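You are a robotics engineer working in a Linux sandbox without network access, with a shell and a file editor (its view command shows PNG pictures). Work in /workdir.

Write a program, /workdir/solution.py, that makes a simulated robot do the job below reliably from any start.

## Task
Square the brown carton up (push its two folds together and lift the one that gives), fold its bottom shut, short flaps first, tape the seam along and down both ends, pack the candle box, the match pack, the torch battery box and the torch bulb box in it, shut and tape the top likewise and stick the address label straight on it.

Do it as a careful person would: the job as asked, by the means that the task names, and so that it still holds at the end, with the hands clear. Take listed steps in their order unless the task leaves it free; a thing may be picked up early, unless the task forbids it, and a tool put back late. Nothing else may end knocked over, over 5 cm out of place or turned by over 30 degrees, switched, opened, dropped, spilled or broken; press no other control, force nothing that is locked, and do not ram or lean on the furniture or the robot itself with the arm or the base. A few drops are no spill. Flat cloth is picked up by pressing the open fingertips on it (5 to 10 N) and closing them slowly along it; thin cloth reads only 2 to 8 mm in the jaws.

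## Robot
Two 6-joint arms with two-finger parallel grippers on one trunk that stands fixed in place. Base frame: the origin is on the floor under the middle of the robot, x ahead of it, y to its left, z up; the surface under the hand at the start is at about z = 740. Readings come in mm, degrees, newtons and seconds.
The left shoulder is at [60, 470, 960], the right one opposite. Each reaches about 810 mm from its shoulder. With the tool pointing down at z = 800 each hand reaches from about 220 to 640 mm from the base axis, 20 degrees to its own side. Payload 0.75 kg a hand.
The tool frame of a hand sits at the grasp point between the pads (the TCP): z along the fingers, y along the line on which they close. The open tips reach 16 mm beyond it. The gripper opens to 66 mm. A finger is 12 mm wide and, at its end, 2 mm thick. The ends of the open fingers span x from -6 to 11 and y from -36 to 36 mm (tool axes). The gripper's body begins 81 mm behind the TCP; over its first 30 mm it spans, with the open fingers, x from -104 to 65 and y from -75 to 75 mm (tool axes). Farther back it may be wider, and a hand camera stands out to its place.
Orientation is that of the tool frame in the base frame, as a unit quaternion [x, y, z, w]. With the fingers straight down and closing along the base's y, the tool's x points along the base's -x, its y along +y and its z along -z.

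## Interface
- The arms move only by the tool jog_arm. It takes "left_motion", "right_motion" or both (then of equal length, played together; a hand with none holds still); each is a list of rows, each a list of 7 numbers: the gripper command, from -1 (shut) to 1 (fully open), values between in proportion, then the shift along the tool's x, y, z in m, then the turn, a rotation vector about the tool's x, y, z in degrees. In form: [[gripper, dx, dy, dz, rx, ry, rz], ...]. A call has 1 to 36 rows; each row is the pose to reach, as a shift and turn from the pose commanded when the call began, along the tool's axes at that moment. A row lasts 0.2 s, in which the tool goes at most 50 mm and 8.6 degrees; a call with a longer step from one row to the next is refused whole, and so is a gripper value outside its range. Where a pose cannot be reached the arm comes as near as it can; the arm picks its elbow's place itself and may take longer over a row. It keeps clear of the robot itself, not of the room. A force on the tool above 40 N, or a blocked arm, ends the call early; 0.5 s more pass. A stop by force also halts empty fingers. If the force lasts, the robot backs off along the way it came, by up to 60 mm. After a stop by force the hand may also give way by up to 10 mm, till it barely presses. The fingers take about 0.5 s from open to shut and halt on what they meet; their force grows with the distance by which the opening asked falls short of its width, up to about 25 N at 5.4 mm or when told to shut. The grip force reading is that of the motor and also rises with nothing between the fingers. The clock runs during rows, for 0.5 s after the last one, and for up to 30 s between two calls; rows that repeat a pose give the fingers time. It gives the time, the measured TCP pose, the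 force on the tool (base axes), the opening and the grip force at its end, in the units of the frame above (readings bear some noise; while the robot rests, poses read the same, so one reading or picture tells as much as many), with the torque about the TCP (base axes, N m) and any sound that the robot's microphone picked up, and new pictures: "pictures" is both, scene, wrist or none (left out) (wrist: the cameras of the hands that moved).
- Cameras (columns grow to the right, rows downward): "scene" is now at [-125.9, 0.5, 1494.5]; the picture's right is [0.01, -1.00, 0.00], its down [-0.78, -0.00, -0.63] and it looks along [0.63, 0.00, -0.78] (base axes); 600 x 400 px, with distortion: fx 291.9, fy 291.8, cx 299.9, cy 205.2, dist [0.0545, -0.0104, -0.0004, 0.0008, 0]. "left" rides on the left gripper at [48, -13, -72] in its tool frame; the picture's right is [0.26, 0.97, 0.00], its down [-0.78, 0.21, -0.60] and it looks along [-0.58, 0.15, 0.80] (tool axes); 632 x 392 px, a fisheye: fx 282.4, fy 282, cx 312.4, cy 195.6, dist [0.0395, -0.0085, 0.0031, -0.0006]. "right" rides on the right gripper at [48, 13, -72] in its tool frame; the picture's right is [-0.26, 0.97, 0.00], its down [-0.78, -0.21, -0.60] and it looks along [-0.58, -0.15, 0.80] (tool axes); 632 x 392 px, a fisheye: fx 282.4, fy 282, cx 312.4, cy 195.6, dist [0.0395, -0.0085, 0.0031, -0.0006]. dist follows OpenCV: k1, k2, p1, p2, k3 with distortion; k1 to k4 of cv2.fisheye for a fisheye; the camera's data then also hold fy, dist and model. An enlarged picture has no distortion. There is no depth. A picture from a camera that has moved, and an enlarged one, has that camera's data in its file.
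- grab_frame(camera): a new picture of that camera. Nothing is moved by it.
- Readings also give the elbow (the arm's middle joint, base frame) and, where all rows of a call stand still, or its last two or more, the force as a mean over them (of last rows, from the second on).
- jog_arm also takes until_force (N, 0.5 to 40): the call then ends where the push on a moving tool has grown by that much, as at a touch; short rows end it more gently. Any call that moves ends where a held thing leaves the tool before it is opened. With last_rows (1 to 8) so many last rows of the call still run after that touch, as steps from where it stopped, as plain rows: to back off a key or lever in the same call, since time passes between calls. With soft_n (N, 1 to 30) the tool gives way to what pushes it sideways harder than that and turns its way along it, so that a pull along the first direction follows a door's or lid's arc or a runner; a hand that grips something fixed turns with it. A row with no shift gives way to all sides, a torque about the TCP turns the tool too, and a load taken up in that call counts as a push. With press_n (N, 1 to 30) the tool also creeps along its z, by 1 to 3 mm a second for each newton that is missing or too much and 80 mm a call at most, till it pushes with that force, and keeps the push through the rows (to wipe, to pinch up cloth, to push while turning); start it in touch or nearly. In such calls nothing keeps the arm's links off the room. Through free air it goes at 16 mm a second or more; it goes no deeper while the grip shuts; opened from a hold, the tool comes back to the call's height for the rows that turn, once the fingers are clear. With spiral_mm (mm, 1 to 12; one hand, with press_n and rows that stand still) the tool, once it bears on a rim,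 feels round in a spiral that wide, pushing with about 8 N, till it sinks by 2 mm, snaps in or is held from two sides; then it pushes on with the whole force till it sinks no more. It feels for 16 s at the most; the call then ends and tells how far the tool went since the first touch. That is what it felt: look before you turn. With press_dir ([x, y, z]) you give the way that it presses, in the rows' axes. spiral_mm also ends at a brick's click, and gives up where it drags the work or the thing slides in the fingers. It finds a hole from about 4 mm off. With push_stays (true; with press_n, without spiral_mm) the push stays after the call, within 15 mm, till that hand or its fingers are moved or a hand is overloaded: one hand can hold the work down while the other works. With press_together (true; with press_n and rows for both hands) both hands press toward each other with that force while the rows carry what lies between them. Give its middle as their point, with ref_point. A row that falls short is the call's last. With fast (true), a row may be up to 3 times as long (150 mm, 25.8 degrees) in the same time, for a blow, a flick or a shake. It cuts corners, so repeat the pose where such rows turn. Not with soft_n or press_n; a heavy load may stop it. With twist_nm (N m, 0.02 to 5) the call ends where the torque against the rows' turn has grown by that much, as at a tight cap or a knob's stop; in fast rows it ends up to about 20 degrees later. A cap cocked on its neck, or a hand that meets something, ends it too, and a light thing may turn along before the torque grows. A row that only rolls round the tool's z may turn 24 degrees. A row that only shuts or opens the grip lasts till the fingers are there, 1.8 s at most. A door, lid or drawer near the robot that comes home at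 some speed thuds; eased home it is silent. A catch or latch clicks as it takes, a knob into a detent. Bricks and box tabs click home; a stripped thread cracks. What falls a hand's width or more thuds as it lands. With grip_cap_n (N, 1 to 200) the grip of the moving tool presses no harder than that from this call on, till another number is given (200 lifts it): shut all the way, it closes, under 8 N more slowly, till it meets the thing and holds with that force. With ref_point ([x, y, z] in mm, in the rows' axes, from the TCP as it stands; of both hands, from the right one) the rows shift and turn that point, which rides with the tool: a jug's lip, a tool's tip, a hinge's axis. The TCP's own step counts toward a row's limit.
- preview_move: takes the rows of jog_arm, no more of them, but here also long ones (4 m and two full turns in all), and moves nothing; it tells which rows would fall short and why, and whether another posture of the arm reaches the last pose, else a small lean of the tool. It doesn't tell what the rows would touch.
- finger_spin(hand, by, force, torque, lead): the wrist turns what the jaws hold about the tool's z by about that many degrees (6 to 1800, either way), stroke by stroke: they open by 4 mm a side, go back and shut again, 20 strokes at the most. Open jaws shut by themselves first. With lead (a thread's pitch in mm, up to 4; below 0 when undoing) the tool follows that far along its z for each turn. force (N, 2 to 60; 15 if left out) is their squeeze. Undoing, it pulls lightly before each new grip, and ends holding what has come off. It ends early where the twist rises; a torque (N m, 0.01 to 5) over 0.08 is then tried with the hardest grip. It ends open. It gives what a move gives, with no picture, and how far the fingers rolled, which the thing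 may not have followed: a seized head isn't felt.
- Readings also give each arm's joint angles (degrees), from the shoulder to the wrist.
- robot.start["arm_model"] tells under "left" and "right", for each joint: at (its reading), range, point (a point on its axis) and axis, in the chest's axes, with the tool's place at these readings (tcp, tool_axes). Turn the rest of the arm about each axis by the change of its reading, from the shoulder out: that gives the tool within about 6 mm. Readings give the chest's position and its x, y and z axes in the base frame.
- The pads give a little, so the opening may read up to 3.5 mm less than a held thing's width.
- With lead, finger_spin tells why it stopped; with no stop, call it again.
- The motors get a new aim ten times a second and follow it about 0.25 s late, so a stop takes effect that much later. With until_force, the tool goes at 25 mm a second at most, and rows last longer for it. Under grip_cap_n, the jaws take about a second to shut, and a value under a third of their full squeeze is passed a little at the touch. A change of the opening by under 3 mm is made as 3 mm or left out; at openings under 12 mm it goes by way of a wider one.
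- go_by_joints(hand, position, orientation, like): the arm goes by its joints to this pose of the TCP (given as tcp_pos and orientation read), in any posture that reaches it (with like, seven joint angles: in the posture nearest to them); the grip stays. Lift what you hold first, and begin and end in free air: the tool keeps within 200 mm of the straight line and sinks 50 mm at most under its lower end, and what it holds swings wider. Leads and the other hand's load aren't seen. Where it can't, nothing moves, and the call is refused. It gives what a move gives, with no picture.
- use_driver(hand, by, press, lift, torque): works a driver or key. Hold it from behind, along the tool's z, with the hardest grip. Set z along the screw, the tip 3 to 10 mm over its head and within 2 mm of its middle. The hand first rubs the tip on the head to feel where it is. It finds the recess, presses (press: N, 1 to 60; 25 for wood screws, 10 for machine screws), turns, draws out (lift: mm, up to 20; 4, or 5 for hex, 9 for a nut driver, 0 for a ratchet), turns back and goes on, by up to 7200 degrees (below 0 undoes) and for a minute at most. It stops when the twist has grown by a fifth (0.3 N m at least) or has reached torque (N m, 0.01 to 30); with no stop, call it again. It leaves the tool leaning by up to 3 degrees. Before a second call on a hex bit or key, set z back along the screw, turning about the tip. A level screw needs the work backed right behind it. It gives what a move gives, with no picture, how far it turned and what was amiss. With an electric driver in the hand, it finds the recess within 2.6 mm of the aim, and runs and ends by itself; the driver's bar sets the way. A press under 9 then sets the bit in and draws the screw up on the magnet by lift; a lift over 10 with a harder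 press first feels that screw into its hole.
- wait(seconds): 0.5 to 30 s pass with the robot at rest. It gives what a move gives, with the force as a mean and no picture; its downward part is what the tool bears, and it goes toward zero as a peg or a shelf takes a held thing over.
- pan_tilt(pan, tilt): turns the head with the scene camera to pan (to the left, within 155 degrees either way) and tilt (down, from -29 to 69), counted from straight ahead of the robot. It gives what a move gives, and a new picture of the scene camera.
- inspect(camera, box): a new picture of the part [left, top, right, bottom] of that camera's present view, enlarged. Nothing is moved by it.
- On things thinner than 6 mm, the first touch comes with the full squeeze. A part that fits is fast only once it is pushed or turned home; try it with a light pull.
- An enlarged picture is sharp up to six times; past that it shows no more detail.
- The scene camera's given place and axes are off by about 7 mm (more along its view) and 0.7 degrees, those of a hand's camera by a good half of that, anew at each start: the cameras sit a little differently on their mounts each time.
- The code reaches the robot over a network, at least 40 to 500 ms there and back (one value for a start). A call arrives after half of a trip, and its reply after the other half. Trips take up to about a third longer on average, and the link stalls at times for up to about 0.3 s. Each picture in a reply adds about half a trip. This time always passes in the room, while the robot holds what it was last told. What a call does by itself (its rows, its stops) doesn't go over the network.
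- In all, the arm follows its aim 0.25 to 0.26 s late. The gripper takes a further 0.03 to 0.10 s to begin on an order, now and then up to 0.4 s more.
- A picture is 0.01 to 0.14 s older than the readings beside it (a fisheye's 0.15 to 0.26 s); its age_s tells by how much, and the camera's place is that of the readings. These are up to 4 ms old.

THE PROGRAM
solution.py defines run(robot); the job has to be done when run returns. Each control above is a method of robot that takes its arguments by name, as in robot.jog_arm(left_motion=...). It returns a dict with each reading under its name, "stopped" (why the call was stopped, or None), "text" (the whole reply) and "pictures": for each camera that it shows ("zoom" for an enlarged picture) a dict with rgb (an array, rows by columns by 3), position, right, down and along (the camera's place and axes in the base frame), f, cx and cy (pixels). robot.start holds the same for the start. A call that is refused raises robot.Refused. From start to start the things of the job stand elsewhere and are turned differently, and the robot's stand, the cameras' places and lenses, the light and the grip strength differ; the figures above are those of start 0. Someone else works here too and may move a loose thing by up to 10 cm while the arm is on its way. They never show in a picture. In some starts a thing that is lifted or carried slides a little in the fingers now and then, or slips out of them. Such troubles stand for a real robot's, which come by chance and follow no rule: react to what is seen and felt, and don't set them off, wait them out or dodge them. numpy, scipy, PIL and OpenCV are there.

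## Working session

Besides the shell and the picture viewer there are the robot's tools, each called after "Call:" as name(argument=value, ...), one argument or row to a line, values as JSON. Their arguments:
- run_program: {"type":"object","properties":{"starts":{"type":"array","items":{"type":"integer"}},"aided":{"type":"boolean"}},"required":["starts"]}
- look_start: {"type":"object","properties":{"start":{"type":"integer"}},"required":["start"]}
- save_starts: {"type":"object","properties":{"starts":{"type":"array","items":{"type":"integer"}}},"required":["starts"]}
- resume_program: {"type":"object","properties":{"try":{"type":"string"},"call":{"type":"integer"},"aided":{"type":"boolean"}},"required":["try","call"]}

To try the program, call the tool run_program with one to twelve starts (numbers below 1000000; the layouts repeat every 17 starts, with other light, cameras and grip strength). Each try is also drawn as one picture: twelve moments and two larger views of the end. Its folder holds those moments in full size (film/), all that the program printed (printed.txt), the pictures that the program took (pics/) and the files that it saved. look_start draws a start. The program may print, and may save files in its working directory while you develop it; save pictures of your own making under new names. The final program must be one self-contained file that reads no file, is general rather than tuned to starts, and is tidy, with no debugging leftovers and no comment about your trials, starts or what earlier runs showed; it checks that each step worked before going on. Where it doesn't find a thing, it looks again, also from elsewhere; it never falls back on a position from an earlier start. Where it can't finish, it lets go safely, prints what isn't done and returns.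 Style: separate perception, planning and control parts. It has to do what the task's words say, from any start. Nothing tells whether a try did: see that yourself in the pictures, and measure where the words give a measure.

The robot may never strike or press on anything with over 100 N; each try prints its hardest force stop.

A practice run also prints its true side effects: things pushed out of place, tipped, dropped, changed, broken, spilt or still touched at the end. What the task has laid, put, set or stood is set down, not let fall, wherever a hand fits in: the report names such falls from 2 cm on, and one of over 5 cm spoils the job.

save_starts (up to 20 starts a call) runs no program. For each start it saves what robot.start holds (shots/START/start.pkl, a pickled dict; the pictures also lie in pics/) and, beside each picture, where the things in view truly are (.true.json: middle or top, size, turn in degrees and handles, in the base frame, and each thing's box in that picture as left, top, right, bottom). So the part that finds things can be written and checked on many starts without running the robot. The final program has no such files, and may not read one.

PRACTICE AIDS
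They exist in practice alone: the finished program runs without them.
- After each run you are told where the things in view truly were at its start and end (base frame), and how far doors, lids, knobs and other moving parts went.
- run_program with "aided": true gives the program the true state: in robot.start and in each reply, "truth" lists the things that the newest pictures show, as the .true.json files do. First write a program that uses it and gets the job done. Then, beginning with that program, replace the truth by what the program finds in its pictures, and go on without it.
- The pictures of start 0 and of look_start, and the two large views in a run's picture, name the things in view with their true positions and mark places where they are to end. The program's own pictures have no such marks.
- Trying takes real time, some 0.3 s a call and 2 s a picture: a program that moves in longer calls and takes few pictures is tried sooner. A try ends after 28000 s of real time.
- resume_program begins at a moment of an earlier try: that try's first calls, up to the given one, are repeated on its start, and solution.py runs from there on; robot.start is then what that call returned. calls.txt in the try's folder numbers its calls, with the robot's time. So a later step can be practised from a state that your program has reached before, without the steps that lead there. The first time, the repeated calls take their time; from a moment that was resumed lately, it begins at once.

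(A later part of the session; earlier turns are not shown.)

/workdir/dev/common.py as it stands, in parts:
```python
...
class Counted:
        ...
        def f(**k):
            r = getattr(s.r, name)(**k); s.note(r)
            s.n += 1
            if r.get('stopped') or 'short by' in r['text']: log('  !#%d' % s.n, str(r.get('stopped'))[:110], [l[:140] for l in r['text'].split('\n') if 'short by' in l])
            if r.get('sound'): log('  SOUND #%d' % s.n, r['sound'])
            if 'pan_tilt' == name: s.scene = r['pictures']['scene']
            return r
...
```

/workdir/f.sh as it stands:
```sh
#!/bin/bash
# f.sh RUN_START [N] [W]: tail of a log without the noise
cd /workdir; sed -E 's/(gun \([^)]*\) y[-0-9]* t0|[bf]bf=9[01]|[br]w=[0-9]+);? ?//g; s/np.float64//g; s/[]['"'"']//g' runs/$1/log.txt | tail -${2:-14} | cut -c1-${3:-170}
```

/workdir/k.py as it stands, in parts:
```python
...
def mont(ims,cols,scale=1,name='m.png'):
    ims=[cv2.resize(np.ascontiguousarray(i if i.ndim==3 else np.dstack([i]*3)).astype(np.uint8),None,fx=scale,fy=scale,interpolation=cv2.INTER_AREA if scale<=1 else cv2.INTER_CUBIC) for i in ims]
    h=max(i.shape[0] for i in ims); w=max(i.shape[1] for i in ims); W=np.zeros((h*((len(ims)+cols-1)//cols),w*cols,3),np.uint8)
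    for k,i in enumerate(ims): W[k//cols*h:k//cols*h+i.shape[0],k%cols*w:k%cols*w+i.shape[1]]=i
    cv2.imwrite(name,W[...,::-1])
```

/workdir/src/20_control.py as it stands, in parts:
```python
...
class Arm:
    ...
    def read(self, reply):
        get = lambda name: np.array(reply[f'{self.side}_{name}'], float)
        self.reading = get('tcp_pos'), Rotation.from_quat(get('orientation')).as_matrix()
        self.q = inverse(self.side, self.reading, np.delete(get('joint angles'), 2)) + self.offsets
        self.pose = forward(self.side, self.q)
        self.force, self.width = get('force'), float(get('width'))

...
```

```bash
cd /workdir && cat src/30_things.py src/35_eyes.py src/38_plan.py
```

```text
# -------------------------------------------------------------------- things

TABLE = 740.
FLAP = 80.                          # from a flap's crease to its edge
HALF_LONG, HALF_WIDE = 117., 82.    # from the carton's middle to the creases of its short and long flaps
BOTTOM_UP, UPRIGHT = 182., 103.     # height of the upper long creases when it stands on its flaps or its bottom
WALLS = {'left': (-1, 0), 'right': (1, 0), 'near': (0, -1), 'far': (0, 1)}
SPRUNG_BACK = 32.                   # the angle of a long flap that has been shut and let go
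TUBE = 262.                         # length of the squared carton with its flaps


class Frame:
    """A place on the table with a turn: s runs along e1, t along e2, which a carton's skew turns towards e1."""

    def __init__(self, centre, yaw, skew=0.):
        self.centre, self.yaw, self.skew = vec(centre[0], centre[1], TABLE), yaw, skew
        self.e1, self.e2 = heading(yaw), heading(yaw + 90 - skew)

    def at(self, s, t, height=0):
        return self.centre + s * self.e1 + t * self.e2 + height * Z

    def local(self, point):
        d = point - self.centre
        return vec(d @ self.e1, d @ self.e2, d[2])

    def crease(self, side, height):
        """For a standing carton: the middle of a wall's upper crease, and the ways out of and along that wall."""
        s, t = WALLS[side]
        along = self.e2 if s else self.e1
        out = np.cross(along, Z) * (s - t)
        return self.at(s * HALF_LONG, t * HALF_WIDE, height - 4 * abs(s)), out, along

    def is_near(self, other, mm, degrees):
        return np.linalg.norm(self.centre - other.centre) < mm and abs(wrap(self.yaw - other.yaw)) < degrees

    def towards(self, other, share):
        return Frame(self.centre + (other.centre - self.centre) * share, self.yaw + (other.yaw - self.yaw) * share)


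def on_flap(hinge, out, angle, radius, off=0):
    """A point beside a flap that is folded inward from upright by an angle; off counts from its outer face."""
    return hinge + radius * (Z * cos(angle) - out * sin(angle)) + off * (out * cos(angle) + Z * sin(angle))


LABEL = 76, 114, 75                 # its sides, and how high it lies on the feeder
BOXES = {'candle box': (50, 115, 36), 'torch bulb box': (40, 70, 34),
         'match pack': (52, 74, 30), 'torch battery box': (54, 60, 31)}


ROLLER = 12.            # radius of the tape gun's roller
# The gun's axes run from its handle to its roller, towards its blade and, as it lies, up.
ROLLER_ON_GUN = vec(141.5, -50.5, 29)       # from the table under the gun's middle
TAPE_ROLL = np.array([(54 * cos(a) - 103.5, 54 * sin(a) + 59, w) for a in range(0, 360, 15) for w in (-25, 25)])
TAPE_BAND = np.array([(u, v, w) for u, v in ((-110, 5), (0, -12), (9, -9), (12, 0), (9, 9), (0, 12)) for w in (-25, 25)])
GUN_HANDLE = np.array(list(product((-295, -161), (21, 43), (-16, 16))), float)


class GunHold:
    """How the gun sits in the right jaws: their place along and across its handle, and the fingers' lean."""

    def __init__(self, along=-180, across=-3, lean=42):
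        self.values, self.place, self.axes = (along, across, lean), vec(along, 32, across), tilt(0, lean, 180)
        self.roller = -self.axes.T @ self.place     # in the tool's axes

    def hand(self, roller, gun_axes):
        return roller + gun_axes @ self.place, gun_axes @ self.axes

    def on_table(self, gun):
        return self.hand(gun.at(*ROLLER_ON_GUN), rot(Z, gun.yaw))


class Block:
    """An upright cuboid on the table: its frame and its size along e1, e2 and up."""

    def __init__(self, frame, size):
        self.frame, self.size = frame, vec(*size)

    def distance(self, points):
        """How far the nearest of these points is outside it."""
        d = points - self.frame.centre
        return np.max([abs(d @ self.frame.e1) - self.size[0] / 2, abs(d @ self.frame.e2) - self.size[1] / 2,
                       d[:, 2] - self.size[2]], axis=0).min()

    def corners(self, base=0):
        return np.array([self.frame.at(s * self.size[0], t * self.size[1], height)
                         for s, t, height in product((-.5, .5), (-.5, .5), (base, self.size[2]))])

    def outline(self):
        return np.array([self.frame.at(s * self.size[0], t * self.size[1])
                         for s in np.linspace(-.5, .5, 5) for t in np.linspace(-.5, .5, 5)])

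    def gap(self, other):
        return min(self.distance(other.outline()), other.distance(self.outline()))


BASE_PLATE = Block(Frame((-135, 0), 0), (600, 1600, 93))



# -------------------------------------------------------- perception: looking

HEAD_TURNS = (-12, 52), (12, 46), (-36, 46)     # pan and tilt: the usual one, and others to look again from
TABLE_TOP = np.array(list(product((215, 680), (-860, 400), (TABLE,))))

# x, y, z and tilt of poses in which the head camera sees the fingertips and every joint turns a good deal.
SHOWN = {'left': ((420, 260, 885, -130, 20, 0), (330, 240, 935, -113, 75, -45), (265, 150, 1050, -150, 55, 0),
                  (250, 170, 1060, -95, 70, 0), (390, -60, 900, -115, 30, 0), (250, -103, 916, -141, 40, 0),
                  (250, -200, 915, -107, 55, 0), (258, -190, 1050, -110, 75, 0)),
         'right': ((420, -480, 896, 140, 30, 0), (390, -500, 912, 75, 40, 0), (240, -430, 1040, 85, 60, 0),
                   (266, -245, 1047, 150, 40, 0), (420, -250, 900, 120, 25, 0), (280, -142, 925, 90, 40, -45),
                   (259, 59, 902, 127, 40, 0), (250, -20, 1060, 120, 75, -45))}


class Eyes:
    """Finds things with the head camera."""

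    def __init__(self, control):
        self.control, self.mount, self.white, self.table = control, np.zeros(6), np.ones(3), None
        self.turn(*HEAD_TURNS[0])
        self.white = self.look([TABLE_TOP], 0).colour_of_light()

    def turn(self, pan, tilt):
        self.wide = Camera(self.control.call('pan_tilt', pan=pan, tilt=tilt)['pictures']['scene'], self.mount)

    def look(self, bodies, margin):
        """An enlarged picture of these bodies with so many millimetres round them."""
        points = np.vstack(bodies)
        pixels, size = self.wide.project(points), vec(600, 400)
        extent = np.ptp(pixels, axis=0) + 2 * margin * self.wide.pixels_per_mm(points.mean(axis=0))
        half = size / 2 * np.clip((extent / size).max(), 1 / 6, 1)
        middle = np.clip((pixels.min(axis=0) + pixels.max(axis=0)) / 2, half, size - half)
        box = [int(round(x)) for x in (*(middle - half), *(middle + half))]
        return View(self.control.robot.inspect(camera='scene', box=box)['pictures']['zoom'], self.mount, self.white, self.table)

    def look_by_hand(self, arm):
        """The middle of a hand camera's view, placed by where the hand truly is."""
        picture = dict(self.control.robot.inspect(camera=arm.side, box=[121, 50, 511, 310])['pictures']['zoom'])
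        R = arm.pose[1] @ arm.reading[1].T
        picture['position'] = arm.pose[0] + R @ (picture['position'] - arm.reading[0])
        picture.update({axis: R @ picture[axis] for axis in ('right', 'down', 'along')})
        return View(picture, np.zeros(6), View(picture, np.zeros(6), np.ones(3)).colour_of_light())

    def calibrate(self):
        """Shows the camera each hand in a number of poses, so that arms and camera come to agree."""
        arms, sightings = (self.control.left, self.control.right), []
        for arm in arms:
            for shown in SHOWN[arm.side]:
                path = [(*pose, 1) for pose in arm.swing((vec(*shown[:3]), tilt(*shown[3:])))]
                self.control.go({arm: path}, speed=45, turn=8, pause=1)
                view = self.look(finger_ends(arm.pose), 50)
                sightings += [(view, arm.side, arm.q, *tip) for tip in find_fingertips(view, arm.pose).items()]
            self.control.park(arm)
        self.mount, offsets, misses = solve_calibration(sightings)
        self.wide.place(self.mount)
        log('calibration', len(misses), np.median(misses).round(2), misses.max().round(1), self.mount, offsets['left'], offsets['right'])
        for arm in arms:
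            if sum(miss < 2.5 for miss, sighting in zip(misses, sightings) if sighting[1] == arm.side) < 7:
                raise Failed(f'the {arm.side} fingertips were not seen well enough')
            arm.correct(offsets[arm.side])

    def table_top(self):
        """The outline of the table, as far as it is seen."""
        view = self.look([TABLE_TOP], 0)
        top = cv2.morphologyEx(np.uint8(view.table() & (view.light > .6)), cv2.MORPH_OPEN, np.ones((5, 5)))
        _, parts, sizes, _ = cv2.connectedComponentsWithStats(top)
        large = (sizes[parts, cv2.CC_STAT_AREA] > top.sum() / 10) & (top > 0)
        self.table = np.float32(view.on_level(cv2.convexHull(cv2.findNonZero(np.uint8(large)))[:, 0], 0)[:, :2])
        return self.table

    def check(self, model, expected):
        """The numbers of a thing that should be about as expected but may have been moved; None if it is not seen."""
        view = self.look(model.shape(expected), 45)
        values = measure(view, model, [vec(*expected), *search(view, model, expected, (0, -8, 8))[:1]])
        return self.around(model, expected, 150, range(-40, 41, 10)) if values is None else values

    def around(self, model, values, margin, turns):
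        values = search(self.look(model.shape(values), margin), model, values, turns)[0]
        view = self.look(model.shape(values), 45)
        return measure(view, model, search(view, model, values, turns)[:3])

    def find(self, model, expected=None, busy=()):
        """Finds a thing: where it is expected, then all over the table with the head turned and
        the hands that are not busy aside."""
        values = None if expected is None else self.check(model, expected)
        start = model.usual if expected is None else expected
        turns = range(-model.period // 2, model.period // 2, 10)
        for index, head in enumerate(HEAD_TURNS):
            if values is not None:
                break
            self.control.park(*[arm for arm in (self.control.right, self.control.left) if arm not in busy])
            if index:
                self.turn(*head)
            values = self.around(model, search(self.look([TABLE_TOP], 0), model, start, turns)[0], 90, turns)
            if index:
                self.turn(*HEAD_TURNS[0])
        if values is None:
            raise Failed(f'the {model.name} was not found')
        values[2] = start[2] + wrap(values[2] - start[2], model.period)
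        return values

# ------------------------------------------------------------------ planning

FINGERS = [(x, y * (35 + (16 - z) / 4), z) for x in (-8, 12) for y in (-1, 1) for z in (16, -4, -30, -55)]
PALM = [*product((-22, 22), (-75, -38, 0, 38, 75), (-81, -111)), *product((-104, -65), (-24, 24), (-81, -135)),
        *product((40, 65), (-30, 30), (-62, -111)), *product((-35, 35), (-35, 35), (-150, -200))]
OPEN_HAND, SHUT_HAND = np.array(FINGERS + PALM, float), np.array(PALM + [(0, -40, -50), (0, 40, -50)], float)


def freedom(side, pose):
    """Degrees or millimetres that a pose leaves to the arm's limits."""
    return min(margin(postures(side, pose)[0]) - 6, ARM_REACH - stretch(side, pose), stretch(side, pose) - 215)


def clearance(side, pose, blocks, hand=OPEN_HAND):
    """How far the hand and the forearm stay from these blocks and from the robot's base plate."""
    wrist = pose[0] - HAND * pose[1][:, 2]
    q = postures(side, pose)[0] * MIRROR[side]
    forearm = rot(Z, q[0]) @ rot(Y, q[1] + q[2]) @ Z
    points = np.vstack([pose[0] + hand @ pose[1].T,
                        [wrist - k * forearm - 28 * Z for k in range(0, 301, 40)]])
    return min(block.distance(points) for block in [BASE_PLATE, *blocks])


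class Grasp:
    """A way to take a box from above by its long sides. The hand leans along the box towards one end;
    for more reach it may be turned or canted against the box, which the closing jaws then set straight."""

    def __init__(self, side, end, lean, roll=0, turn=0, cant=0):
        self.side, self.end, self.lean, self.roll, self.turn, self.cant = side, end, lean, roll, turn, cant

    def holding(self, box, turn=0, cant=0):
        R = tilt(box.frame.yaw + 90 * self.end + turn, self.lean) @ rot(X, cant) @ rot(Z, self.roll)
        return by_tip(box.frame.at(0, 0, box.size[2] - 22), R, (2.5, 0, 14))

    def taking(self, box):
        return self.holding(box, self.turn, self.cant)

    def cost(self):
        return abs(self.lean - 12) / 2 + abs(self.turn) + 2 * abs(self.cant) + self.roll / 30

    def fits(self, box):
        return box.size[0] / cos(self.turn) + 14 * sin(abs(self.turn)) + 20 * sin(abs(self.cant)) < 59

    def is_free(self, pose, blocks, room):
        return (all(freedom(self.side, shifted(pose, Z * up)) > 0 for up in (0, 70))
                and clearance(self.side, pose, blocks) > room)


def grasps(side):
    choices = product((1, -1), (12, 0, 22, 32, 42), (0, 180), (0, -11, 11, -22, 22, -32, 32), (0, -12, 12))
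    return sorted((Grasp(side, *choice) for choice in choices), key=Grasp.cost)


def plan_transfer(side, box, places, blocks):
    """The plainest grasp that takes a box to one of these places, and that place; or None."""
    for room in (10, 3):
        for grasp in grasps(side):
            if grasp.fits(box) and grasp.is_free(grasp.taking(box), blocks, room):
                for place in places:
                    if grasp.is_free(grasp.holding(Block(place, box.size)), blocks, room):
                        return grasp, place
    return None


def room_at_fold(blank, gun):
    """How far the open right fingers stay from the gun when they stand at the flat carton's right fold."""
    fingers = np.array([blank.at(s, t) for s in (280, 320, 362) for t in (-14, 14)])
    roll = np.linalg.norm(fingers - gun.at(38, 8.5), axis=1).min() - 54
    return min(roll, Block(Frame(gun.at(0, -35), gun.yaw), (310, 58, 50)).distance(fingers))


def dragging(side, lean, box):
    """The pose in which the shut fingertips rest on a box."""
    top = box.frame.at(0, 0, box.size[2])
    return by_tip(top, tilt(azimuth(top - SHOULDER[side]), lean))


# Across the middle of the carton, clear of the short flaps' sweep and staggered so that no finger comes
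# between two boxes: s, t, height of the support, the hand's lean.
PACKING = {'torch bulb box': (-32, 37, 7, 15), 'candle box': (26, -15, 7, 6),
           'match pack': (8, -35, 43, 2), 'torch battery box': (-3, 39, 43, 15)}
LOWER_LAYER = 'torch bulb box', 'candle box'


class Site:
    """Where on the table the work is done, and what stands about."""

    def __init__(self, table, feeder):
        self.table, self.feeder, self.boxes, self.carton = table, feeder, {}, None
        edge = next((x for x in range(200, 340) if self.on_table([(x, -300), (x, 80)], 0)), None)
        if edge is None:
            raise Failed('the table is out of reach')
        # Both hands reach the standing carton here, and the gun can pass over it.
        self.work = Frame((max(355, edge + 95), -190), -43)
        self.edge = edge
        # Here the left hand leaves a box for the right one, pointing to the right shoulder.
        yaw = -np.degrees(np.arcsin((max(268, edge + 28) - SHOULDER['right'][0]) / 585))
        line = Frame(SHOULDER['right'], yaw)
        self.relay = {name: Frame(line.at(0, 578 + 170 * sin(lean)), yaw) for name, (*_, lean) in PACKING.items()}
        self.relay_zone = Block(Frame(line.at(0, 598), yaw), (110, 138, 200))
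        self.zones = [self.relay_zone, Block(Frame((self.work.centre[0] + 10, -190), 0), (420, 380, 200))]

    def on_table(self, points, margin):
        return all(cv2.pointPolygonTest(self.table, (float(p[0]), float(p[1])), True) > margin for p in points)

    def blank_place(self, blank, gun):
        """The nearest place at which both hands reach the folds of the flat carton and stay clear of the gun."""
        def cost(place):
            way = np.linalg.norm(place.centre - blank.centre) + 3 * abs(place.yaw - blank.yaw)
            return way + 3 * max(0, place.centre[1] + 205) + 10 * max(0, 28 - room_at_fold(place, gun))

        xs = np.linspace(max(340, self.edge + 65), max(365, self.edge + 75), 3)
        return min((Frame((x, y), yaw) for x, y, yaw in product(xs, range(-228, -155, 12), range(-92, -79, 3))), key=cost)

    def blocks(self, *but):
        boxes = [box for name, box in self.boxes.items() if name not in but]
        return [self.feeder, *boxes, *(self.carton_blocks() if self.carton else [])]

    def carton_blocks(self):
        frame = self.carton or self.work
        return [Block(frame, (240, 170, UPRIGHT + FLAP)), Block(frame, (234, 280, 165))]

    def at_relay(self):
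        return [name for name, box in self.boxes.items() if box.frame.is_near(self.relay[name], 15, 181)]

    def relay_places(self, name, turns):
        return [Frame(self.relay[name].centre, self.relay[name].yaw + turn + half) for turn in turns for half in (0, 180)]

    def parking_places(self, name):
        """Free places for a box on the left, the farthest left first, with the box about in line with the left arm."""
        box, blocks, places = self.boxes[name], self.blocks(name), []
        for y, x, turn in product(range(380, 59, -20), range(260, 561, 20), (0, -30, 30, 60, 90)):
            place = Block(Frame((x, y), azimuth(vec(x, y, 0) - SHOULDER['left']) + 90 + turn), box.size)
            if (self.on_table(place.corners(), 12) and all(place.gap(zone) > 9 for zone in self.zones)
                    and all(place.gap(block) > 27 for block in blocks)):
                places += [place.frame, Frame((x, y), place.frame.yaw + 180)]
                if len(places) > 24:
                    break
        return places

    def plan_relay(self, name):
        return plan_transfer('left', self.boxes[name], self.relay_places(name, (0, -10, 10)),
                             self.blocks(name, *self.at_relay()) + self.carton_blocks())

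    def plan_packing(self, name):
        box, options = self.boxes[name], [Grasp('right', end, PACKING[name][3]) for end in (1, -1)]
        return next((grasp for grasp in options if grasp.is_free(grasp.taking(box), self.blocks(name), 0)), None)

    def in_the_way(self):
        """The boxes that lie in a zone or that the standing carton would shut in; one may wait at the relay."""
        waiting = self.at_relay()
        names = [name for name, box in self.boxes.items()
                 if name not in waiting and any(box.gap(zone) < 0 for zone in self.zones)]
        names = names or [name for name in self.boxes if not self.plan_relay(name)]
        return names + [name for name in waiting if names or name not in LOWER_LAYER]

    def plan_clearing(self, name):
        """Takes a box to the left, or with the right hand to where the left one gets it."""
        box, blocks = self.boxes[name], self.blocks(name)
        plans = [(plan_transfer('left', box, self.parking_places(name), blocks), 0)]
        if not self.at_relay() and all(self.relay_zone.gap(block) > 0 for block in blocks):
            plans.append((plan_transfer('right', box, self.relay_places(name, (0, -20, 20, -45, 45, 90)), blocks), 20))
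        plans = [(plan[0].cost() + detour, index, plan) for index, (plan, detour) in enumerate(plans) if plan]
        return min(plans)[2] if plans else None

    def plan_drag(self, name):
        """For a box that no hand can take: the side and lean of a hand that can slide it nearer, and the shift; or None."""
        box, blocks = self.boxes[name], self.blocks(name)
        for length, turn, side, lean in product((90, 60, 35), (0, -20, 20, -40, 40, -60, 60), SHOULDER, (22, 35, 48)):
            shift = heading(azimuth(SHOULDER[side] - box.frame.centre) + turn) * length
            way = [Block(Frame(box.frame.centre + shift * k, box.frame.yaw), box.size) for k in np.linspace(0, 1, 7)]
            poses = [dragging(side, lean, step) for step in way]
            if (all(freedom(side, shifted(pose, Z * 30)) > 0 and clearance(side, pose, blocks, SHUT_HAND) > 5 for pose in poses)
                    and all(step.gap(block) >= min(10, box.gap(block)) for step, block in product(way, blocks))):
                return side, lean, shift
        return None
```

```bash
cd /workdir && cat src/39_boxes.py src/60_run.py; cat b.sh; for s in 25 26 31; do ./f.sh 104_start$s 12; done
```

```text
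# ------------------------------------------------------------ the job's steps

class Job:
    """The robot, and where the things were last seen."""

    def __init__(self, control):
        self.control = control
        control.park(control.right, control.left)
        self.eyes = Eyes(control)
        self.eyes.calibrate()
        self.gun, self.label = self.see(GunModel()), self.see(LabelModel())
        self.site = Site(self.eyes.table_top(), Block(Frame(self.label.at(0, 14), self.label.yaw), (122, 146, 76))); log('gun', ii(self.gun.centre), self.gun.yaw)
        for name in BOXES:
            self.see_box(name)
        self.carton, self.opening = None, 2.        # how far the walls of the lying carton stand up
        self.height, self.flaps = None, None        # of the standing carton: its upper creases and flaps
        self.length, self.taped = TUBE, False       # from end to end, and whether tape holds the upper long flaps
        self.travel_height, self.hold, self.gun_aside = 900, GunHold(), np.zeros(3)

    def see(self, model, expected=None, busy=()):
        values = self.eyes.find(model, expected and (*expected.centre[:2], expected.yaw), busy)
        return Frame(values, values[2])

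    def see_box(self, name):
        known = self.site.boxes.get(name)
        self.site.boxes[name] = Block(self.see(BoxModel(name, self.gun), known and known.frame), BOXES[name])
        return self.site.boxes[name]

    def see_lying(self, model):
        values = self.eyes.find(model, self.carton and (*self.carton.centre[:2], self.carton.yaw, self.opening, 0))
        self.carton, self.opening = Frame(values, values[2]), values[3]
        return self.carton

    def see_standing(self, held=False, **flaps):
        """Looks at the standing carton; flaps names those that have been bent since, with their angles."""
        carton = self.carton
        self.flaps.update(flaps)
        locked = self.height < BOTTOM_UP - 20 or self.flaps['right'] > 15       # a folded flap keeps it square
        model = StandingModel(self.height, [1 if locked else 5] + [10 if angle < 70 else 1 for angle in self.flaps.values()])
        skew = np.clip(carton.skew, -2, 2) if locked else carton.skew
        busy = (self.control.left, self.control.right) if held else ()
        values = self.eyes.find(model, (*carton.centre[:2], carton.yaw, skew, *self.flaps.values(), 0), busy)
        self.carton, self.flaps = Frame(values, *values[2:4]), dict(zip(WALLS, values[4:8]))
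        return self.carton

    def see_hold(self):
        """Looks how the gun sits in the right hand."""
        model = HeldGunModel(self.control.right.pose)
        view = self.eyes.look(model.shape(self.hold.values), 50)
        values = measure(view, model, [vec(*self.hold.values) + (0, 0, lean) for lean in (0, -8, 8)])
        if values is None:
            raise Failed('the gun does not sit well in the hand')
        self.hold = GunHold(*values)

    def see_held_label(self, expected):
        """Looks how the label hangs from the left jaws, which should hold it at this frame's middle; None if it does not."""
        model = HeldLabelModel(self.control.left.point()[2] - TABLE)
        values = vec(*expected.centre[:2], expected.yaw, 27)
        values = measure(self.eyes.look(model.shape(values), 45), model, [values + (0, 0, turn, 0) for turn in (0, -12, 12)])
        return None if values is None else Frame(values, values[2])

    def bare_share(self, side=None):
        """How much of the tape's way over the top, or down the wall of a side, is bare. A hand looks at the right wall."""
        top, carton = self.height + 2, self.carton
        ends = [carton.at(s, 0, top) for s in (108, -108)]
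        if side:
            ends = [carton.at(WALLS[side][0] * HALF_LONG, 0, top - depth) for depth in (10, 42)]
        view = self.eyes.look_by_hand(self.control.right) if side == 'right' else self.eyes.look(ends, 40)
        bare, in_sight = tape_gaps(view, *ends, carton.e2); log('gaps', side, bare, in_sight); shot(view, ends)
        return bare


def holds(arm, box):
    return box.size[0] - 6 < arm.width < box.size[0] + 4


def take_box(job, name, grasp):
    """Picks a box up unless it has been moved while the hand was on its way; returns whether it is held."""
    control, arm, before = job.control, getattr(job.control, grasp.side), job.site.boxes[name]
    control.park(control.other(arm))
    control.travel(arm, shifted(grasp.taking(before), Z * 70), job.travel_height, 1)
    box = job.see_box(name)
    if not box.frame.is_near(before.frame, 10, 8):
        return False
    control.travel(arm, shifted(grasp.taking(box), Z * 70), job.travel_height, 1)
    control.reach({arm: [shifted(grasp.taking(box), Z * 35)]}, within=1.5, speed=15)
    if not control.move({arm: [grasp.taking(box)]}, speed=8, free=False) and arm.error()[2] < 6:
        control.move({arm: [(*grasp.taking(box), -1), drawn_in(arm.side, grasp.holding(box))]},
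                     speed=4, turn=3, free=False, pause=6, grip_cap_n=BOX_GRIP)
        arms('took ' + name, arm)
        if holds(arm, box):
            return True
    control.grip(arm, 1)
    control.lift_off(arm, Z * 70)
    control.park(arm)
    job.see_box(name)
    return False


def lower(control, arm, pose, height):
    """Takes a hand down from a height to a pose; returns whether nothing was in its way."""
    if not control.approach({arm: [shifted(pose, Z * min(60, height - pose[0][2]))]}, within=1.5, speed=15):
        return False
    control.move({arm: [shifted(pose, Z * 15)]}, speed=10, free=False)
    control.move({arm: [pose]}, speed=5, free=False, pause=1); arms('set', arm)
    return arm.pose[0][2] < pose[0][2] + 14


def carry(job, arm, box, pose, height, else_back=True):
    """Brings the held box over a pose at this height and sets it down there; returns whether it arrived."""
    control, start = job.control, arm.goal
    cut = control.move({arm: arm.way_over(pose, height)}, speed=22)
    arrived = not cut and holds(arm, box) and lower(control, arm, pose, height) and holds(arm, box)
    if else_back and not arrived and holds(arm, box):
        carry(job, arm, box, start, height, False)
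        return False
    control.grip(arm, min(1, (box.size[0] + 7) / 33 - 1))
    control.move({arm: [shifted(arm.goal, Z * 45)]}, speed=10, free=False)
    return arrived


def transfer(job, name, grasp, place):
    """Tries to move a box to another place on the table."""
    site, arm = job.site, getattr(job.control, grasp.side)
    if not take_box(job, name, grasp):
        return
    box, there = site.boxes[name], Block(place, site.boxes[name].size)
    way = [Block(box.frame.towards(place, k), (box.size[1], box.size[1], 1)) for k in np.linspace(0, 1, 9)]
    height = 95 if any(site.feeder.gap(step) < 0 for step in way) else 55
    pose = shifted(grasp.holding(there), Z * 1)
    site.boxes[name] = there
    if not carry(job, arm, box, pose, pose[0][2] + height):
        job.control.park(arm)
        job.see_box(name)


def drag_box(job, name):
    """Slides a box under the fingertips to where a hand may take it."""
    control, (side, lean, shift) = job.control, job.site.plan_drag(name)
    arm, box = getattr(control, side), job.site.boxes[name]
    control.park(control.other(arm))
    control.travel(arm, shifted(dragging(side, lean, box), Z * 30), job.travel_height, -1)
    if job.see_box(name).frame.is_near(box.frame, 10, 20) and not control.is_parked(arm):
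        control.reach({arm: [shifted(dragging(side, lean, box), Z * 10)]})
        control.press(arm, 4)
        control.shift(arm, shift, speed=8, free=False)
        control.lift_off(arm, Z * 80)
        job.site.boxes[name] = Block(Frame(box.frame.centre + shift, box.frame.yaw), box.size)
        job.see_box(name)


def move_aside(job, names):
    """Moves one of these boxes, if one can be moved."""
    site = job.site
    for name in names:
        if site.plan_clearing(name):
            return transfer(job, name, *site.plan_clearing(name))
    for name in names:
        if name not in site.at_relay() and site.plan_drag(name):
            return drag_box(job, name)
    raise Failed(f'the {names[0]} cannot be moved out of the way')


def clear_work_place(job):
    """Moves the boxes that lie where the carton will be handled."""
    for _ in range(14):
        names = job.site.in_the_way()
        if not names:
            return job.control.park(job.control.right, job.control.left)
        move_aside(job, sorted(names, key=lambda name: -job.site.boxes[name].frame.centre[1]))
    raise Failed('the work place could not be cleared')


def put_in(job, name, grasp):
    """Tries to lower a box into the carton with the right hand; returns whether it is in."""
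    control, arm, (s, t, support, _) = job.control, job.control.right, PACKING[name]
    if not take_box(job, name, grasp):
        return False
    carton, box = job.see_standing(held=True), job.site.boxes[name]
    place = Frame(carton.at(s, t), carton.yaw + 90 - 90 * grasp.end)
    pose = shifted(grasp.holding(Block(place, box.size)), Z * (support + 3))
    arrived = carry(job, arm, box, pose, TABLE + UPRIGHT + FLAP + 50)
    control.park(arm, height=990); peek(carton.at(0, 0, 60), 45); log(name, ii(carton.local(vec(*RB.truth[name]['centre']))), RB.truth[name]['yaw'] - carton.yaw, RB.truth[name]['tilt']) if name in RB.truth else 0
    return arrived or Block(carton, (2 * HALF_LONG, 2 * HALF_WIDE, UPRIGHT)).gap(job.see_box(name)) < -15


def pack_box(job, name):
    """The left hand brings a box within reach of the right one, which packs it."""
    site = job.site
    for _ in range(10):
        site.carton = job.carton
        if site.plan_packing(name):
            if put_in(job, name, site.plan_packing(name)):
                del site.boxes[name]
                return
        elif site.plan_relay(name):
            transfer(job, name, *site.plan_relay(name))
        else:
            move_aside(job, [name])
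    raise Failed(f'the {name} did not get into the carton')


def pack(job):
    for name in sorted(PACKING, key=lambda name: (name not in LOWER_LAYER, name not in job.site.at_relay())):
        if name in job.site.boxes:
            pack_box(job, name)


# ------------------------------------------------------------- the whole job

def retreat(control):
    """Both hands let go and get out of the way."""
    for arm in (control.left, control.right):
        if control.is_parked(arm):
            continue
        control.grip(arm, min(1, (arm.width + 20) / 33 - 1))
        control.move({arm: [arm.moved(Z * 60 - arm.pose[1][:, 2] * 30)]}, speed=12)
        control.move({arm: arm.way_over(PARKED[arm.side], 1060)}, speed=35, turn=8)
        if not control.is_parked(arm):
            control.unwind(arm, PARKED[arm.side])


def attempt(job, step, tries=3, withdraw=True):
    """Does a step; after a mishap the hands withdraw and it goes on from how the carton is then found."""
    for left_over in reversed(range(tries)):
        try:
            return step(job)
        except (Failed, job.control.robot.Refused):
            oops()
            if not left_over:
                raise
        if withdraw:
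            retreat(job.control)
        if withdraw and job.height:
            job.see_standing(**{side: min(job.flaps[side], SPRUNG_BACK) for side in ('near', 'far') if not job.taped})


PARTS = {'squaring the carton up': (clear_work_place, square_up, stand_up),
         'shutting and taping its bottom': (lock_tube, fold_short_flaps, shut_and_tape),
         'packing the boxes': (lay_over, stand_up, flare, pack),
         'shutting and taping its top': (fold_short_flaps, shut_and_tape),
         'sticking the label on': (stick_label, check_label)}


def run(robot):
    control, to_do = Control(robot), list(PARTS)
    try:
        job = Job(control)
        for part, steps in PARTS.items():
            for step in steps:
                attempt(job, step)
            to_do.remove(part)
        print('The carton is packed, taped and labelled.')
    except (Failed, robot.Refused) as trouble:
        print(f'Stopped because {trouble}. Not done: {"; ".join(to_do)}.')
    with suppress(Failed, robot.Refused):
        retreat(control)
#!/bin/bash
# b.sh NAME [CALL0 | RUN TAG]
cd /workdir; cat src/*.py dev/common.py > solution.py
if [ -n "$3" ]; then python3 - "$2" "$3" >> solution.py <<'P'
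import sys,glob,base64,pickle
f=glob.glob('runs/%s*/state_%s.pkl'%(sys.argv[1],sys.argv[2]))[0]; d=open(f,'rb').read()
print('STATE=%r'%base64.b64encode(d)); print(f.split('/')[1],pickle.loads(d)[0],file=sys.stderr)
P
else echo "STATE=None; CALL0=${2:-0}" >> solution.py; fi
cat dev/$1.py >> solution.py; python3 -m py_compile solution.py
calibration 26 0.46 3.1  0.8  0.2 -0.   2.2 10.5 -0.7 -0.9 -0.2  0.2  2.9  1.1  2.8  0.6 -0.1  0.3 -1.7  1.3  0.3
   #41 see tape gun (557,-645,-13) q0.71 0.03 | (564,-647,769) -12.0 t0
   #44 see address label (513,89,-68) q0.96 0.00 | (518,92,815) -68.0 t0
gun (557,-645,740) -13.480033406597727
   #48 see candle box (546,-30,-97) q1.00 0.01 | (552,-28,758) 83.0 t0
   #51 see torch bulb box (375,203,-62) q0.99 0.04 | (379,204,757) -61.0 t0
   #54 see match pack (328,-23,-116) q0.62 0.09 | (333,-21,755) -117.0 t0
   #58 see match pack (328,-24,-117) q0.64 0.09 | (333,-21,755) -117.0 t0
   #63 see match pack (328,-21,-117) q0.68 0.10 | (333,-21,755) -117.0 t0
FAIL Failed(the match pack was not found) < find:1062 < see:1263 < see_box:1268 < __init__:1256 < <lambda>:2509
calibration 31 0.75 3.0  0.3 -0.3 -0.4 -6.6  5.5 -0.6  0.2  0.1  0.3 -2.1  0.4  1.1  0.1 -0.1 -0.4  1.2 -0.7  0.5
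   #41 see tape gun (459,-658,4) q0.71 0.03 | (454,-663,769) 5.0 t0
   #44 see address label (533,55,-89) q0.96 0.00 | (535,50,815) -90.0 t0
gun (459,-658,740) 4.38334310550033
   #48 see candle box (365,-82,-88) q0.87 0.00 | (365,-85,758) -88.0 t0
   #51 see torch bulb box (335,120,-178) q0.12 0.02 | (498,-119,757) 83.0 t0
   #55 see torch bulb box (336,120,0) q0.12 0.03 | (498,-119,757) 83.0 t0
   #60 see torch bulb box (334,122,-179) q0.26 0.02 | (498,-119,757) 83.0 t0
FAIL Failed(the torch bulb box was not found) < find:1062 < see:1263 < see_box:1268 < __init__:1256 < <lambda>:2509
calibration 31 0.68 2.6  0.3  0.1 -0.5 -7.9 -1.9 -2.5  1.8  0.3 -0.4 -4.7  0.2 -0.3  1.5 -0.3  0.5 -4.  -0.7  0.5
   #41 see tape gun (501,-664,4) q0.59 0.03 | (504,-663,769) 5.0 t0
   #44 see address label (586,50,-90) q0.99 0.00 | (585,50,815) -90.0 t0
gun (501,-664,740) 3.9474538982627507
   #48 see candle box (500,-91,-100) q1.00 0.00 | (500,-91,758) 80.0 t0
   #51 see torch bulb box (446,9,-116) q0.44 0.04 | (651,-103,757) 76.0 t0
   #55 see torch bulb box (443,7,-115) q0.66 0.03 | (651,-103,757) 76.0 t0
   #60 see torch bulb box (447,11,-117) q0.27 0.04 | (651,-103,757) 76.0 t0
FAIL Failed(the torch bulb box was not found) < find:1062 < see:1263 < see_box:1268 < __init__:1256 < <lambda>:2509
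```

```bash
cd /workdir && cat src/32_fit.py src/34_models.py; cat k.py st.py; ls runs/104_start25 runs/104_start26 runs/104_start31 | tr '\n' ' '
```

```text
# ------------------------------------------------ perception: fitting shapes

TABLE_TINT = vec(-.22, -.24)        # log(red / green), log(blue / green) of the table in white light
TINTS = {'blue': ((-9, -.3), (.12, 9)), 'green': ((-9, -.45), (-9, -.3)), 'red': ((.75, 9), (-.9, .4)),
         'yellow': ((-.05, .4), (-9, -1.1)), 'orange': ((.28, .75), (-9, -.8))}


class Camera:
    """The head camera as a picture's data give it, put right by the error of its mount."""

    def __init__(self, picture, mount):
        self.data = {name: value for name, value in picture.items() if name != 'rgb'}
        self.focus, self.middle = picture['f'], vec(picture['cx'], picture['cy'])
        self.place(mount)

    def place(self, mount):
        """The mount's error is a turn and a shift in the camera's own axes."""
        axes = np.column_stack([self.data[name] for name in ('right', 'down', 'along')])
        self.origin = self.data['position'] + axes @ mount[3:]
        self.axes = axes @ Rotation.from_rotvec(mount[:3], degrees=True).as_matrix()

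    def project(self, points):
        d = (points - self.origin) @ self.axes
        flat = d[..., :2] / d[..., 2:]
        if 'dist' in self.data:
            square = (flat ** 2).sum(axis=-1, keepdims=True).clip(max=2)
            flat = flat * (1 + self.data['dist'][0] * square + self.data['dist'][1] * square ** 2)
        return self.middle + self.focus * flat

    def on_level(self, pixels, height):
        """The points at a height above the table that pixels of an enlarged picture show."""
        rays = np.insert((pixels - self.middle) / self.focus, 2, 1, axis=-1) @ self.axes.T
        return self.origin + rays * (TABLE + height - self.origin[2]) / rays[..., 2:]

    def pixels_per_mm(self, point):
        return self.focus / ((point - self.origin) @ self.axes[:, 2])


class View(Camera):
    """An enlarged picture, freed of its colour cast."""

    def __init__(self, picture, mount, white, table=None):
        super().__init__(picture, mount)
        self.rgb = (cv2.GaussianBlur(np.float32(picture['rgb']), (0, 0), .9) + 1) / np.float32(white)
        self.red, self.blue = (np.log(self.rgb[..., channel] / self.rgb[..., 1]) for channel in (0, 2))
        self.light = self.rgb.max(axis=2)               # 1 on the table
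        self.colourful = self.light - self.rgb.min(axis=2)
        self.floor = np.zeros(self.light.shape, bool)   # it may be as brown as card
        if table is not None:
            self.floor = self.cover([np.array([(x, y, TABLE + z) for x, y in table for z in (0, 280)])]) == 0

    def tinted(self, red, blue):
        return (red[0] < self.red) & (self.red < red[1]) & (blue[0] < self.blue) & (self.blue < blue[1])

    def colour_of_light(self):
        """For a picture that still has its colour cast: what the table tells of it."""
        table = self.tinted((-.35, -.07), (-.45, -.12)) & (self.light > 50)
        if table.mean() < .03:
            raise Failed('the table is not in sight')
        return np.median(self.rgb[table], axis=0) / np.exp(np.insert(TABLE_TINT, 1, 0))

    def coloured(self, *names):
        return np.any([self.tinted(*TINTS[name]) for name in names], axis=0) & (self.colourful > .13)

    def table(self):
        return self.tinted((-.38, -.05), (-.42, -.12)) & (self.colourful > .05)

    def card(self):
        return self.tinted((.02, .5), (-.8, -.24)) & (self.red + self.blue < 0) & (self.colourful > .1) & ~self.floor

    def tape(self):
        return (self.red - self.blue > .98) & (self.red > .3) & (self.colourful > .1)

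    def white(self):
        return self.tinted((-.12, .12), (-.22, .15)) & (self.light > .85)

    def grey(self):
        """The robot and the label feeder."""
        return (self.colourful < .1) & (self.light < .85)

    def cover(self, bodies):
        """The pixels that convex bodies, each given by its corners, cover."""
        mask = np.zeros(self.light.shape, np.uint8)
        for body in bodies:
            cv2.fillConvexPoly(mask, cv2.convexHull(np.int32(self.project(body) * 16)), 1, shift=4)
        return mask

    def outline(self, bodies, spacing=4):
        """Points of the bodies' joint outline, as weights of their corners, and the outward normals there."""
        corners = self.project(np.vstack(bodies))
        weights, normals, first, single = [], [], 0, np.eye(len(corners))
        for body in bodies:
            hull = cv2.convexHull(np.float32(corners[first:first + len(body)]), returnPoints=False)[:, 0] + first
            first += len(body)
            for a, b in zip(hull, np.roll(hull, -1)):
                edge = corners[b] - corners[a]
                count = int(np.linalg.norm(edge) / spacing + .7)
                shares = (np.arange(count) + .5) / max(count, 1)
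                weights += list(np.outer(1 - shares, single[a]) + np.outer(shares, single[b]))
                normals += [unit((edge[1], -edge[0]))] * count if count else []
        weights, normals = np.array(weights), np.array(normals)
        free = across(1 - self.cover(bodies), weights @ corners, normals, vec(2, 5)).min(axis=1) > .9
        return weights[free], normals[free]


def across(image, pixels, normals, steps):
    """The image's values along short lines through these pixels."""
    at = np.float32(pixels[:, None] + normals[:, None] * steps[:, None])
    return cv2.remap(np.float32(image), at[..., 0], at[..., 1], cv2.INTER_LINEAR)


class Fit:
    """Fits a shape, a function from numbers to convex bodies, to a picture. Of its pixels some show the
    thing's colours (inside), some what can only lie behind it (outside); the rest may hide it."""

    def __init__(self, view, shape, inside, outside):
        self.view, self.shape = view, shape
        self.inside, self.outside = np.float32(inside), np.float32(outside & ~inside)

    def slide(self, values):
        """The shift in pixels at which the shape covers the thing best, and how many pixels speak for it."""
        mask = self.view.cover(self.shape(values))
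        wider = cv2.dilate(mask, np.ones((13, 13)))
        left, top, width, height = cv2.boundingRect(wider)
        if not width:
            return np.zeros(2), -np.inf
        stencil = np.float32(2. * mask - wider)[top:top + height, left:left + width]
        gain = np.pad(self.inside - self.outside, 60)
        _, best, _, corner = cv2.minMaxLoc(cv2.matchTemplate(gain, stencil, cv2.TM_CCORR))
        return vec(*corner) - 60 - (left, top), best

    def edges(self, pixels, normals, reach):
        """How far along each normal the thing's edge lies, and whether there is one."""
        steps = np.arange(-reach - 4, reach + 5.)
        inner, outer = (cv2.blur(across(image, pixels, normals, steps), (3, 1)) for image in (self.inside, self.outside))
        strength = inner[:, 2:-6] * outer[:, 6:-2]
        best = np.argmax(strength * (1 - .3 * abs(steps[4:-4]) / reach), axis=1)
        near = strength ** 4 * (abs(np.arange(strength.shape[1]) - best[:, None]) <= 2) + 1e-12
        return near @ steps[4:-4] / near.sum(axis=1), strength.max(axis=1) > .35

    def refine(self, values, spread, reaches=(24, 24, 12, 12, 6, 4)):
        """Draws the outline onto the edges; spread tells how far each number may be off."""
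        start = values = vec(*values)
        spread = vec(*spread)
        corners = lambda at: self.view.project(np.vstack(self.shape(at)))
        for reach in reaches:
            weights, normals = self.view.outline(self.shape(values))
            if not len(normals):
                break
            here = corners(values)
            gaps, found = self.edges(weights @ here, normals, reach)
            slopes = np.column_stack([((weights @ (corners(values + nudge) - here)) * normals).sum(axis=1) * 100
                                      for nudge in np.diag(spread) / 100])
            step = np.zeros(len(values))
            for _ in range(4):
                trust = found / (1 + ((gaps - slopes @ step) / (reach / 3)) ** 2) / 20
                step = np.linalg.solve(slopes.T * trust @ slopes + np.eye(len(step)),
                                       slopes.T @ (trust * gaps) + (start - values) / spread)
            values = values + step * spread
        return values

    def quality(self, values):
        """How much of the outline lies on an edge, counting at least a third of it however much is hidden,
        and the share of the shape that shows its background."""
        bodies = self.shape(values)
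        weights, normals = self.view.outline(bodies)
        if not len(normals):
            return 0., 1.
        pixels = weights @ self.view.project(np.vstack(bodies))
        gaps, found = self.edges(pixels, normals, 5)
        found &= abs(gaps) < 3.5
        in_sight = found | (across(self.inside + self.outside, pixels, normals, vec(-4, 4)).min(axis=1) > .9)
        return found.mean() / max(in_sight.mean(), 1 / 3), self.outside[self.view.cover(bodies) > 0].mean()


# ------------------------------------------------- perception: what is sought

def closed(mask, size=5):
    return cv2.morphologyEx(np.uint8(mask), cv2.MORPH_CLOSE, np.ones((size, size))) > 0


class Model:
    """How a thing looks. Its numbers are x, y, yaw and then those of its parts that move."""
    period, usual = 180, (400, 0, -80)      # the turn after which it looks the same; where a search sets out
    spread = 15, 15, 10
    least_outline, most_stray = .65, .09

    def mark(self, view):
        """Pixels of a colour that tells it from other things."""
        return self.inside(view)

    def outside(self, view):
        return view.table()


class BoxModel(Model):
    COLOURS = {'candle box': ('blue',), 'torch bulb box': ('green',),
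               'match pack': ('yellow', 'orange', 'red'), 'torch battery box': ('red',)}

    def __init__(self, name, gun):
        self.name, self.gun = name, gun

    def shape(self, values):
        return [Block(Frame(values, values[2]), BOXES[self.name]).corners()]

    def mark(self, view):
        gun = view.cover([Block(self.gun, (340, 160, 65)).corners()])
        return view.coloured(self.COLOURS[self.name][0]) & (gun == 0)

    def inside(self, view):
        return closed(view.coloured(*self.COLOURS[self.name]) | view.white(), 13)

    def outside(self, view):
        return view.table() | view.card()


class GunModel(Model):
    name, period, usual = 'tape gun', 360, (450, -600, 0)
    least_outline = .5

    def shape(self, values):
        gun = Frame(values, values[2])
        return [gun.at(*ROLLER_ON_GUN) + body @ rot(Z, gun.yaw).T for body in (TAPE_ROLL, GUN_HANDLE)]

    def inside(self, view):
        return closed(view.coloured('red', 'orange'))


class HeldGunModel(GunModel):
    """The gun in a hand that has this pose; its numbers are those of a GunHold."""
    spread, most_stray = (12, 8, 8), .2

    def __init__(self, pose):
        self.pose = pose

    def shape(self, values):
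        hold = GunHold(*values)
        return [self.pose[0] + (body - hold.place) @ hold.axes @ self.pose[1].T for body in (TAPE_ROLL, TAPE_BAND, GUN_HANDLE)]

    def inside(self, view):
        return closed(view.tape() | (view.red > .5), 7)

    def outside(self, view):
        return view.table() | view.white() | view.card() & (view.red - view.blue < .7)


class LabelModel(Model):
    name, usual = 'address label', (540, 100, -85)

    def __init__(self, height=LABEL[2]):
        self.height = height

    def shape(self, values):
        return [Block(Frame(values, values[2]), (*LABEL[:2], self.height)).corners(self.height - .1)]

    def inside(self, view):
        return closed(view.white())

    def outside(self, view):
        return (view.grey() if self.height == LABEL[2] else view.card() | view.tape() | view.table()) & ~closed(view.white(), 15)


class HeldLabelModel(LabelModel):
    """The label in the jaws. Its numbers are where they hold it, its yaw and how far it droops at its middle."""
    spread, least_outline = (6, 6, 10, 5), .5

    def shape(self, values):
        frame, bodies, (t, z) = Frame(values, values[2]), [], (-16, self.height + 5)
        for droop in values[3] + vec(-8, 2, 5):
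            ahead, lower = t + LABEL[1] / 3 * cos(droop), z - LABEL[1] / 3 * sin(droop)
            bodies.append(np.array([frame.at(side * LABEL[0], *end) for side in (-.5, .5) for end in ((t, z), (ahead, lower))]))
            t, z = ahead, lower
        return bodies


class LyingModel(Model):
    """The carton on its front wall, whose middle is its place; then come how far its walls stand up
    and how far it is tipped over its left fold."""
    name, usual = 'carton', (390, -230, -80, 2, 0)

    def __init__(self, length=TUBE, play=(15, .5)):
        self.ends, self.spread = (-length / 2, length / 2), (15, 15, 10, *play)

    def shape(self, values):
        frame, s, z = Frame(values, values[2]), 160 * cos(values[3]), 160 * sin(values[3])
        section = (-117, 0), (-117, 5), (117, 0), (117 + s, z), (117 + s, z + 5), (s - 117, z + 5)
        return [np.array([frame.at(s, t, z + (s + 117) * sin(values[4])) for s, z in section for t in self.ends])]

    def inside(self, view):
        return closed(view.card() | view.coloured('orange'))

    def outside(self, view):
        return view.table() | view.white()


class StandingModel(LyingModel):
    """The carton on one end. After x, y and yaw come its skew, the angles of its upper flaps and,
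    if it stands on its flaps, that of the near one below."""

    def __init__(self, height, play):
        self.height, self.spread = height, (15, 15, 10, *play, 7)

    def shape(self, values):
        frame, base = Frame(values, values[2], values[3]), self.height - UPRIGHT
        bodies = [Block(frame, (2 * HALF_LONG, 2 * HALF_WIDE, self.height)).corners(base)]
        flaps = [(side, self.height, angle) for side, angle in zip(WALLS, values[4:8])]
        if base > FLAP / 2:
            flaps += [('left', base + 8, 180), ('right', base + 8, 180), ('near', base, 180 - values[8]), ('far', base, 180)]
        for side, height, angle in flaps:
            crease, out, along = frame.crease(side, height)
            half = (HALF_WIDE if WALLS[side][0] else HALF_LONG) - 5
            bodies.append(np.array([on_flap(crease + aside * along, out, angle, radius, off)
                                    for aside, radius, off in product((-half, half), (0, FLAP), (-3, 0))]))
        return bodies


def tape_gaps(view, start, end, across):
    """The share of a line that shows bare card where tape should be, and the share that is in sight."""
    line = np.linspace(start, end, int(np.linalg.norm(end - start) / 4))
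    pixels = np.float32(view.project(line[:, None] + np.outer((-12, -6, 6, 12), across)))
    tape = view.tape()
    taped, bare = (cv2.remap(np.float32(mask), pixels[..., 0], pixels[..., 1], cv2.INTER_LINEAR).mean(axis=1)
                   for mask in (tape, view.card() & ~tape))
    return ((bare > .4) & (taped < .2)).mean(), (bare + taped > .4).mean()


def search(view, model, values, turns):
    """The place and turn in this picture that suit the thing best."""
    fit, trials = Fit(view, model.shape, model.mark(view), model.outside(view)), []
    for turn in turns:
        trial = vec(*values) + np.eye(len(values))[2] * turn
        shift, score = fit.slide(trial)
        middle = np.vstack(model.shape(trial)).mean(axis=0)
        trial[:2] += (view.on_level(view.project(middle) + shift, middle[2] - TABLE) - middle)[:2]
        trials.append((score, trial))
    return [trial for _, trial in sorted(trials, key=lambda pair: -pair[0])]


def measure(view, model, trials):
    """The thing's numbers, refined from the best of these trials; None if the picture does not bear them out."""
    fit = Fit(view, model.shape, model.inside(view), model.outside(view))
    results = [fit.refine(trial, model.spread) for trial in trials]
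    qualities, mark = np.array([fit.quality(values) for values in results]), model.mark(view)
    marks = [mark[view.cover(model.shape(values)) > 0] for values in results]
    explained = vec(*map(np.sum, marks))
    best = np.argmax(qualities @ (1, -3) + 2 * explained / max(explained.max(), 1))
    values, (outline, stray) = results[best], qualities[best]
    seen(view, model, values, outline, stray)
    if outline < model.least_outline or stray > model.most_stray or explained[best] <= .15 * marks[best].size:
        return None
    return values
import glob
for f in sorted(glob.glob('/workdir/src/*.py')): exec(open(f).read())
np.set_printoptions(precision=1, suppress=True, linewidth=200)
def ok(side,pose,flip=False):
    q=postures(side,pose)[flip]; d=np.linalg.norm(pose[0]-HAND*pose[1][:,2]-SHOULDER[side])
    return round(min(margin(q),(598-d))), q.round().astype(int)
import pickle
def mont(ims,cols,scale=1,name='m.png'):
    ims=[cv2.resize(np.ascontiguousarray(i if i.ndim==3 else np.dstack([i]*3)).astype(np.uint8),None,fx=scale,fy=scale,interpolation=cv2.INTER_AREA if scale<=1 else cv2.INTER_CUBIC) for i in ims]
    h=max(i.shape[0] for i in ims); w=max(i.shape[1] for i in ims); W=np.zeros((h*((len(ims)+cols-1)//cols),w*cols,3),np.uint8)
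    for k,i in enumerate(ims): W[k//cols*h:k//cols*h+i.shape[0],k%cols*w:k%cols*w+i.shape[1]]=i
    cv2.imwrite(name,W[...,::-1])
import sys
exec(open('k.py').read()); STATE=None; RB=None
exec(open('dev/common.py').read().replace("open('log.txt', 'w')","open('/dev/null','w')"))
def state(run,tag):
    n,job=pickle.load(open(glob.glob('runs/%s*/state_%s.pkl'%(run,tag))[0],'rb')); return restore(job)
import json
def pic(f,job):
    d=json.load(open(f.replace('.png','.json'))); d={k:(np.array(v) if isinstance(v,list) else v) for k,v in d.items()}; d['rgb']=cv2.imread(f)[...,::-1]; return View(d,job.eyes.mount,job.eyes.white,job.site.table)
def picof(run,n,job):
    d=glob.glob('runs/%s*'%run)[0]; ref=cv2.resize(cv2.imread('%s/s%04d.jpg'%(d,n),0),(60,40)).astype(float).ravel()
    f=max(glob.glob(d+'/pics/*zoom.png'),key=lambda f:np.corrcoef(ref,cv2.resize(cv2.imread(f,0),(60,40)).ravel())[0,1]); return pic(f,job)
runs/104_start25: calls.txt film film.png log.txt pics printed.txt s0041.jpg s0044.jpg s0048.jpg s0051.jpg s0054.jpg s0058.jpg s0063.jpg solution.py  runs/104_start26: calls.txt film film.png log.txt pics printed.txt s0041.jpg s0044.jpg s0048.jpg s0051.jpg s0055.jpg s0060.jpg solution.py  runs/104_start31: calls.txt film film.png log.txt pics printed.txt s0041.jpg s0044.jpg s0048.jpg s0051.jpg s0055.jpg s0060.jpg solution.py 
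```

```bash
cd /workdir && python3 - <<'E'
import cv2,glob
exec(open('k.py').read())
ims=[]
for s,a in ((25,54),(26,51),(31,51)):
    d='runs/104_start%d/'%s
    ims.append(cv2.imread(d+'s%04d.jpg'%a)[...,::-1])
    fs=sorted(glob.glob(d+'pics/*.png'))
    print([f.split('/')[-1] for f in fs[-16:]])
    ims.append(cv2.imread(fs[-13])[...,::-1])
mont(ims,2,.9)
E
```

```text
['060_zoom.png', '062_zoom.png', '063_zoom.png', '064_zoom.png', '065_zoom.png', '066_zoom.png', '067_scene.png', '068_zoom.png', '069_zoom.png', '070_zoom.png', '071_scene.png', '072_scene.png', '073_zoom.png', '074_zoom.png', '075_zoom.png', '076_scene.png']
['057_zoom.png', '058_zoom.png', '059_zoom.png', '060_zoom.png', '061_zoom.png', '062_zoom.png', '063_scene.png', '064_zoom.png', '065_zoom.png', '066_zoom.png', '067_scene.png', '068_scene.png', '069_zoom.png', '070_zoom.png', '071_zoom.png', '072_scene.png']
['057_zoom.png', '058_zoom.png', '059_zoom.png', '060_zoom.png', '061_zoom.png', '062_zoom.png', '063_scene.png', '064_zoom.png', '065_zoom.png', '066_zoom.png', '067_scene.png', '068_scene.png', '069_zoom.png', '070_zoom.png', '071_zoom.png', '072_scene.png']
```

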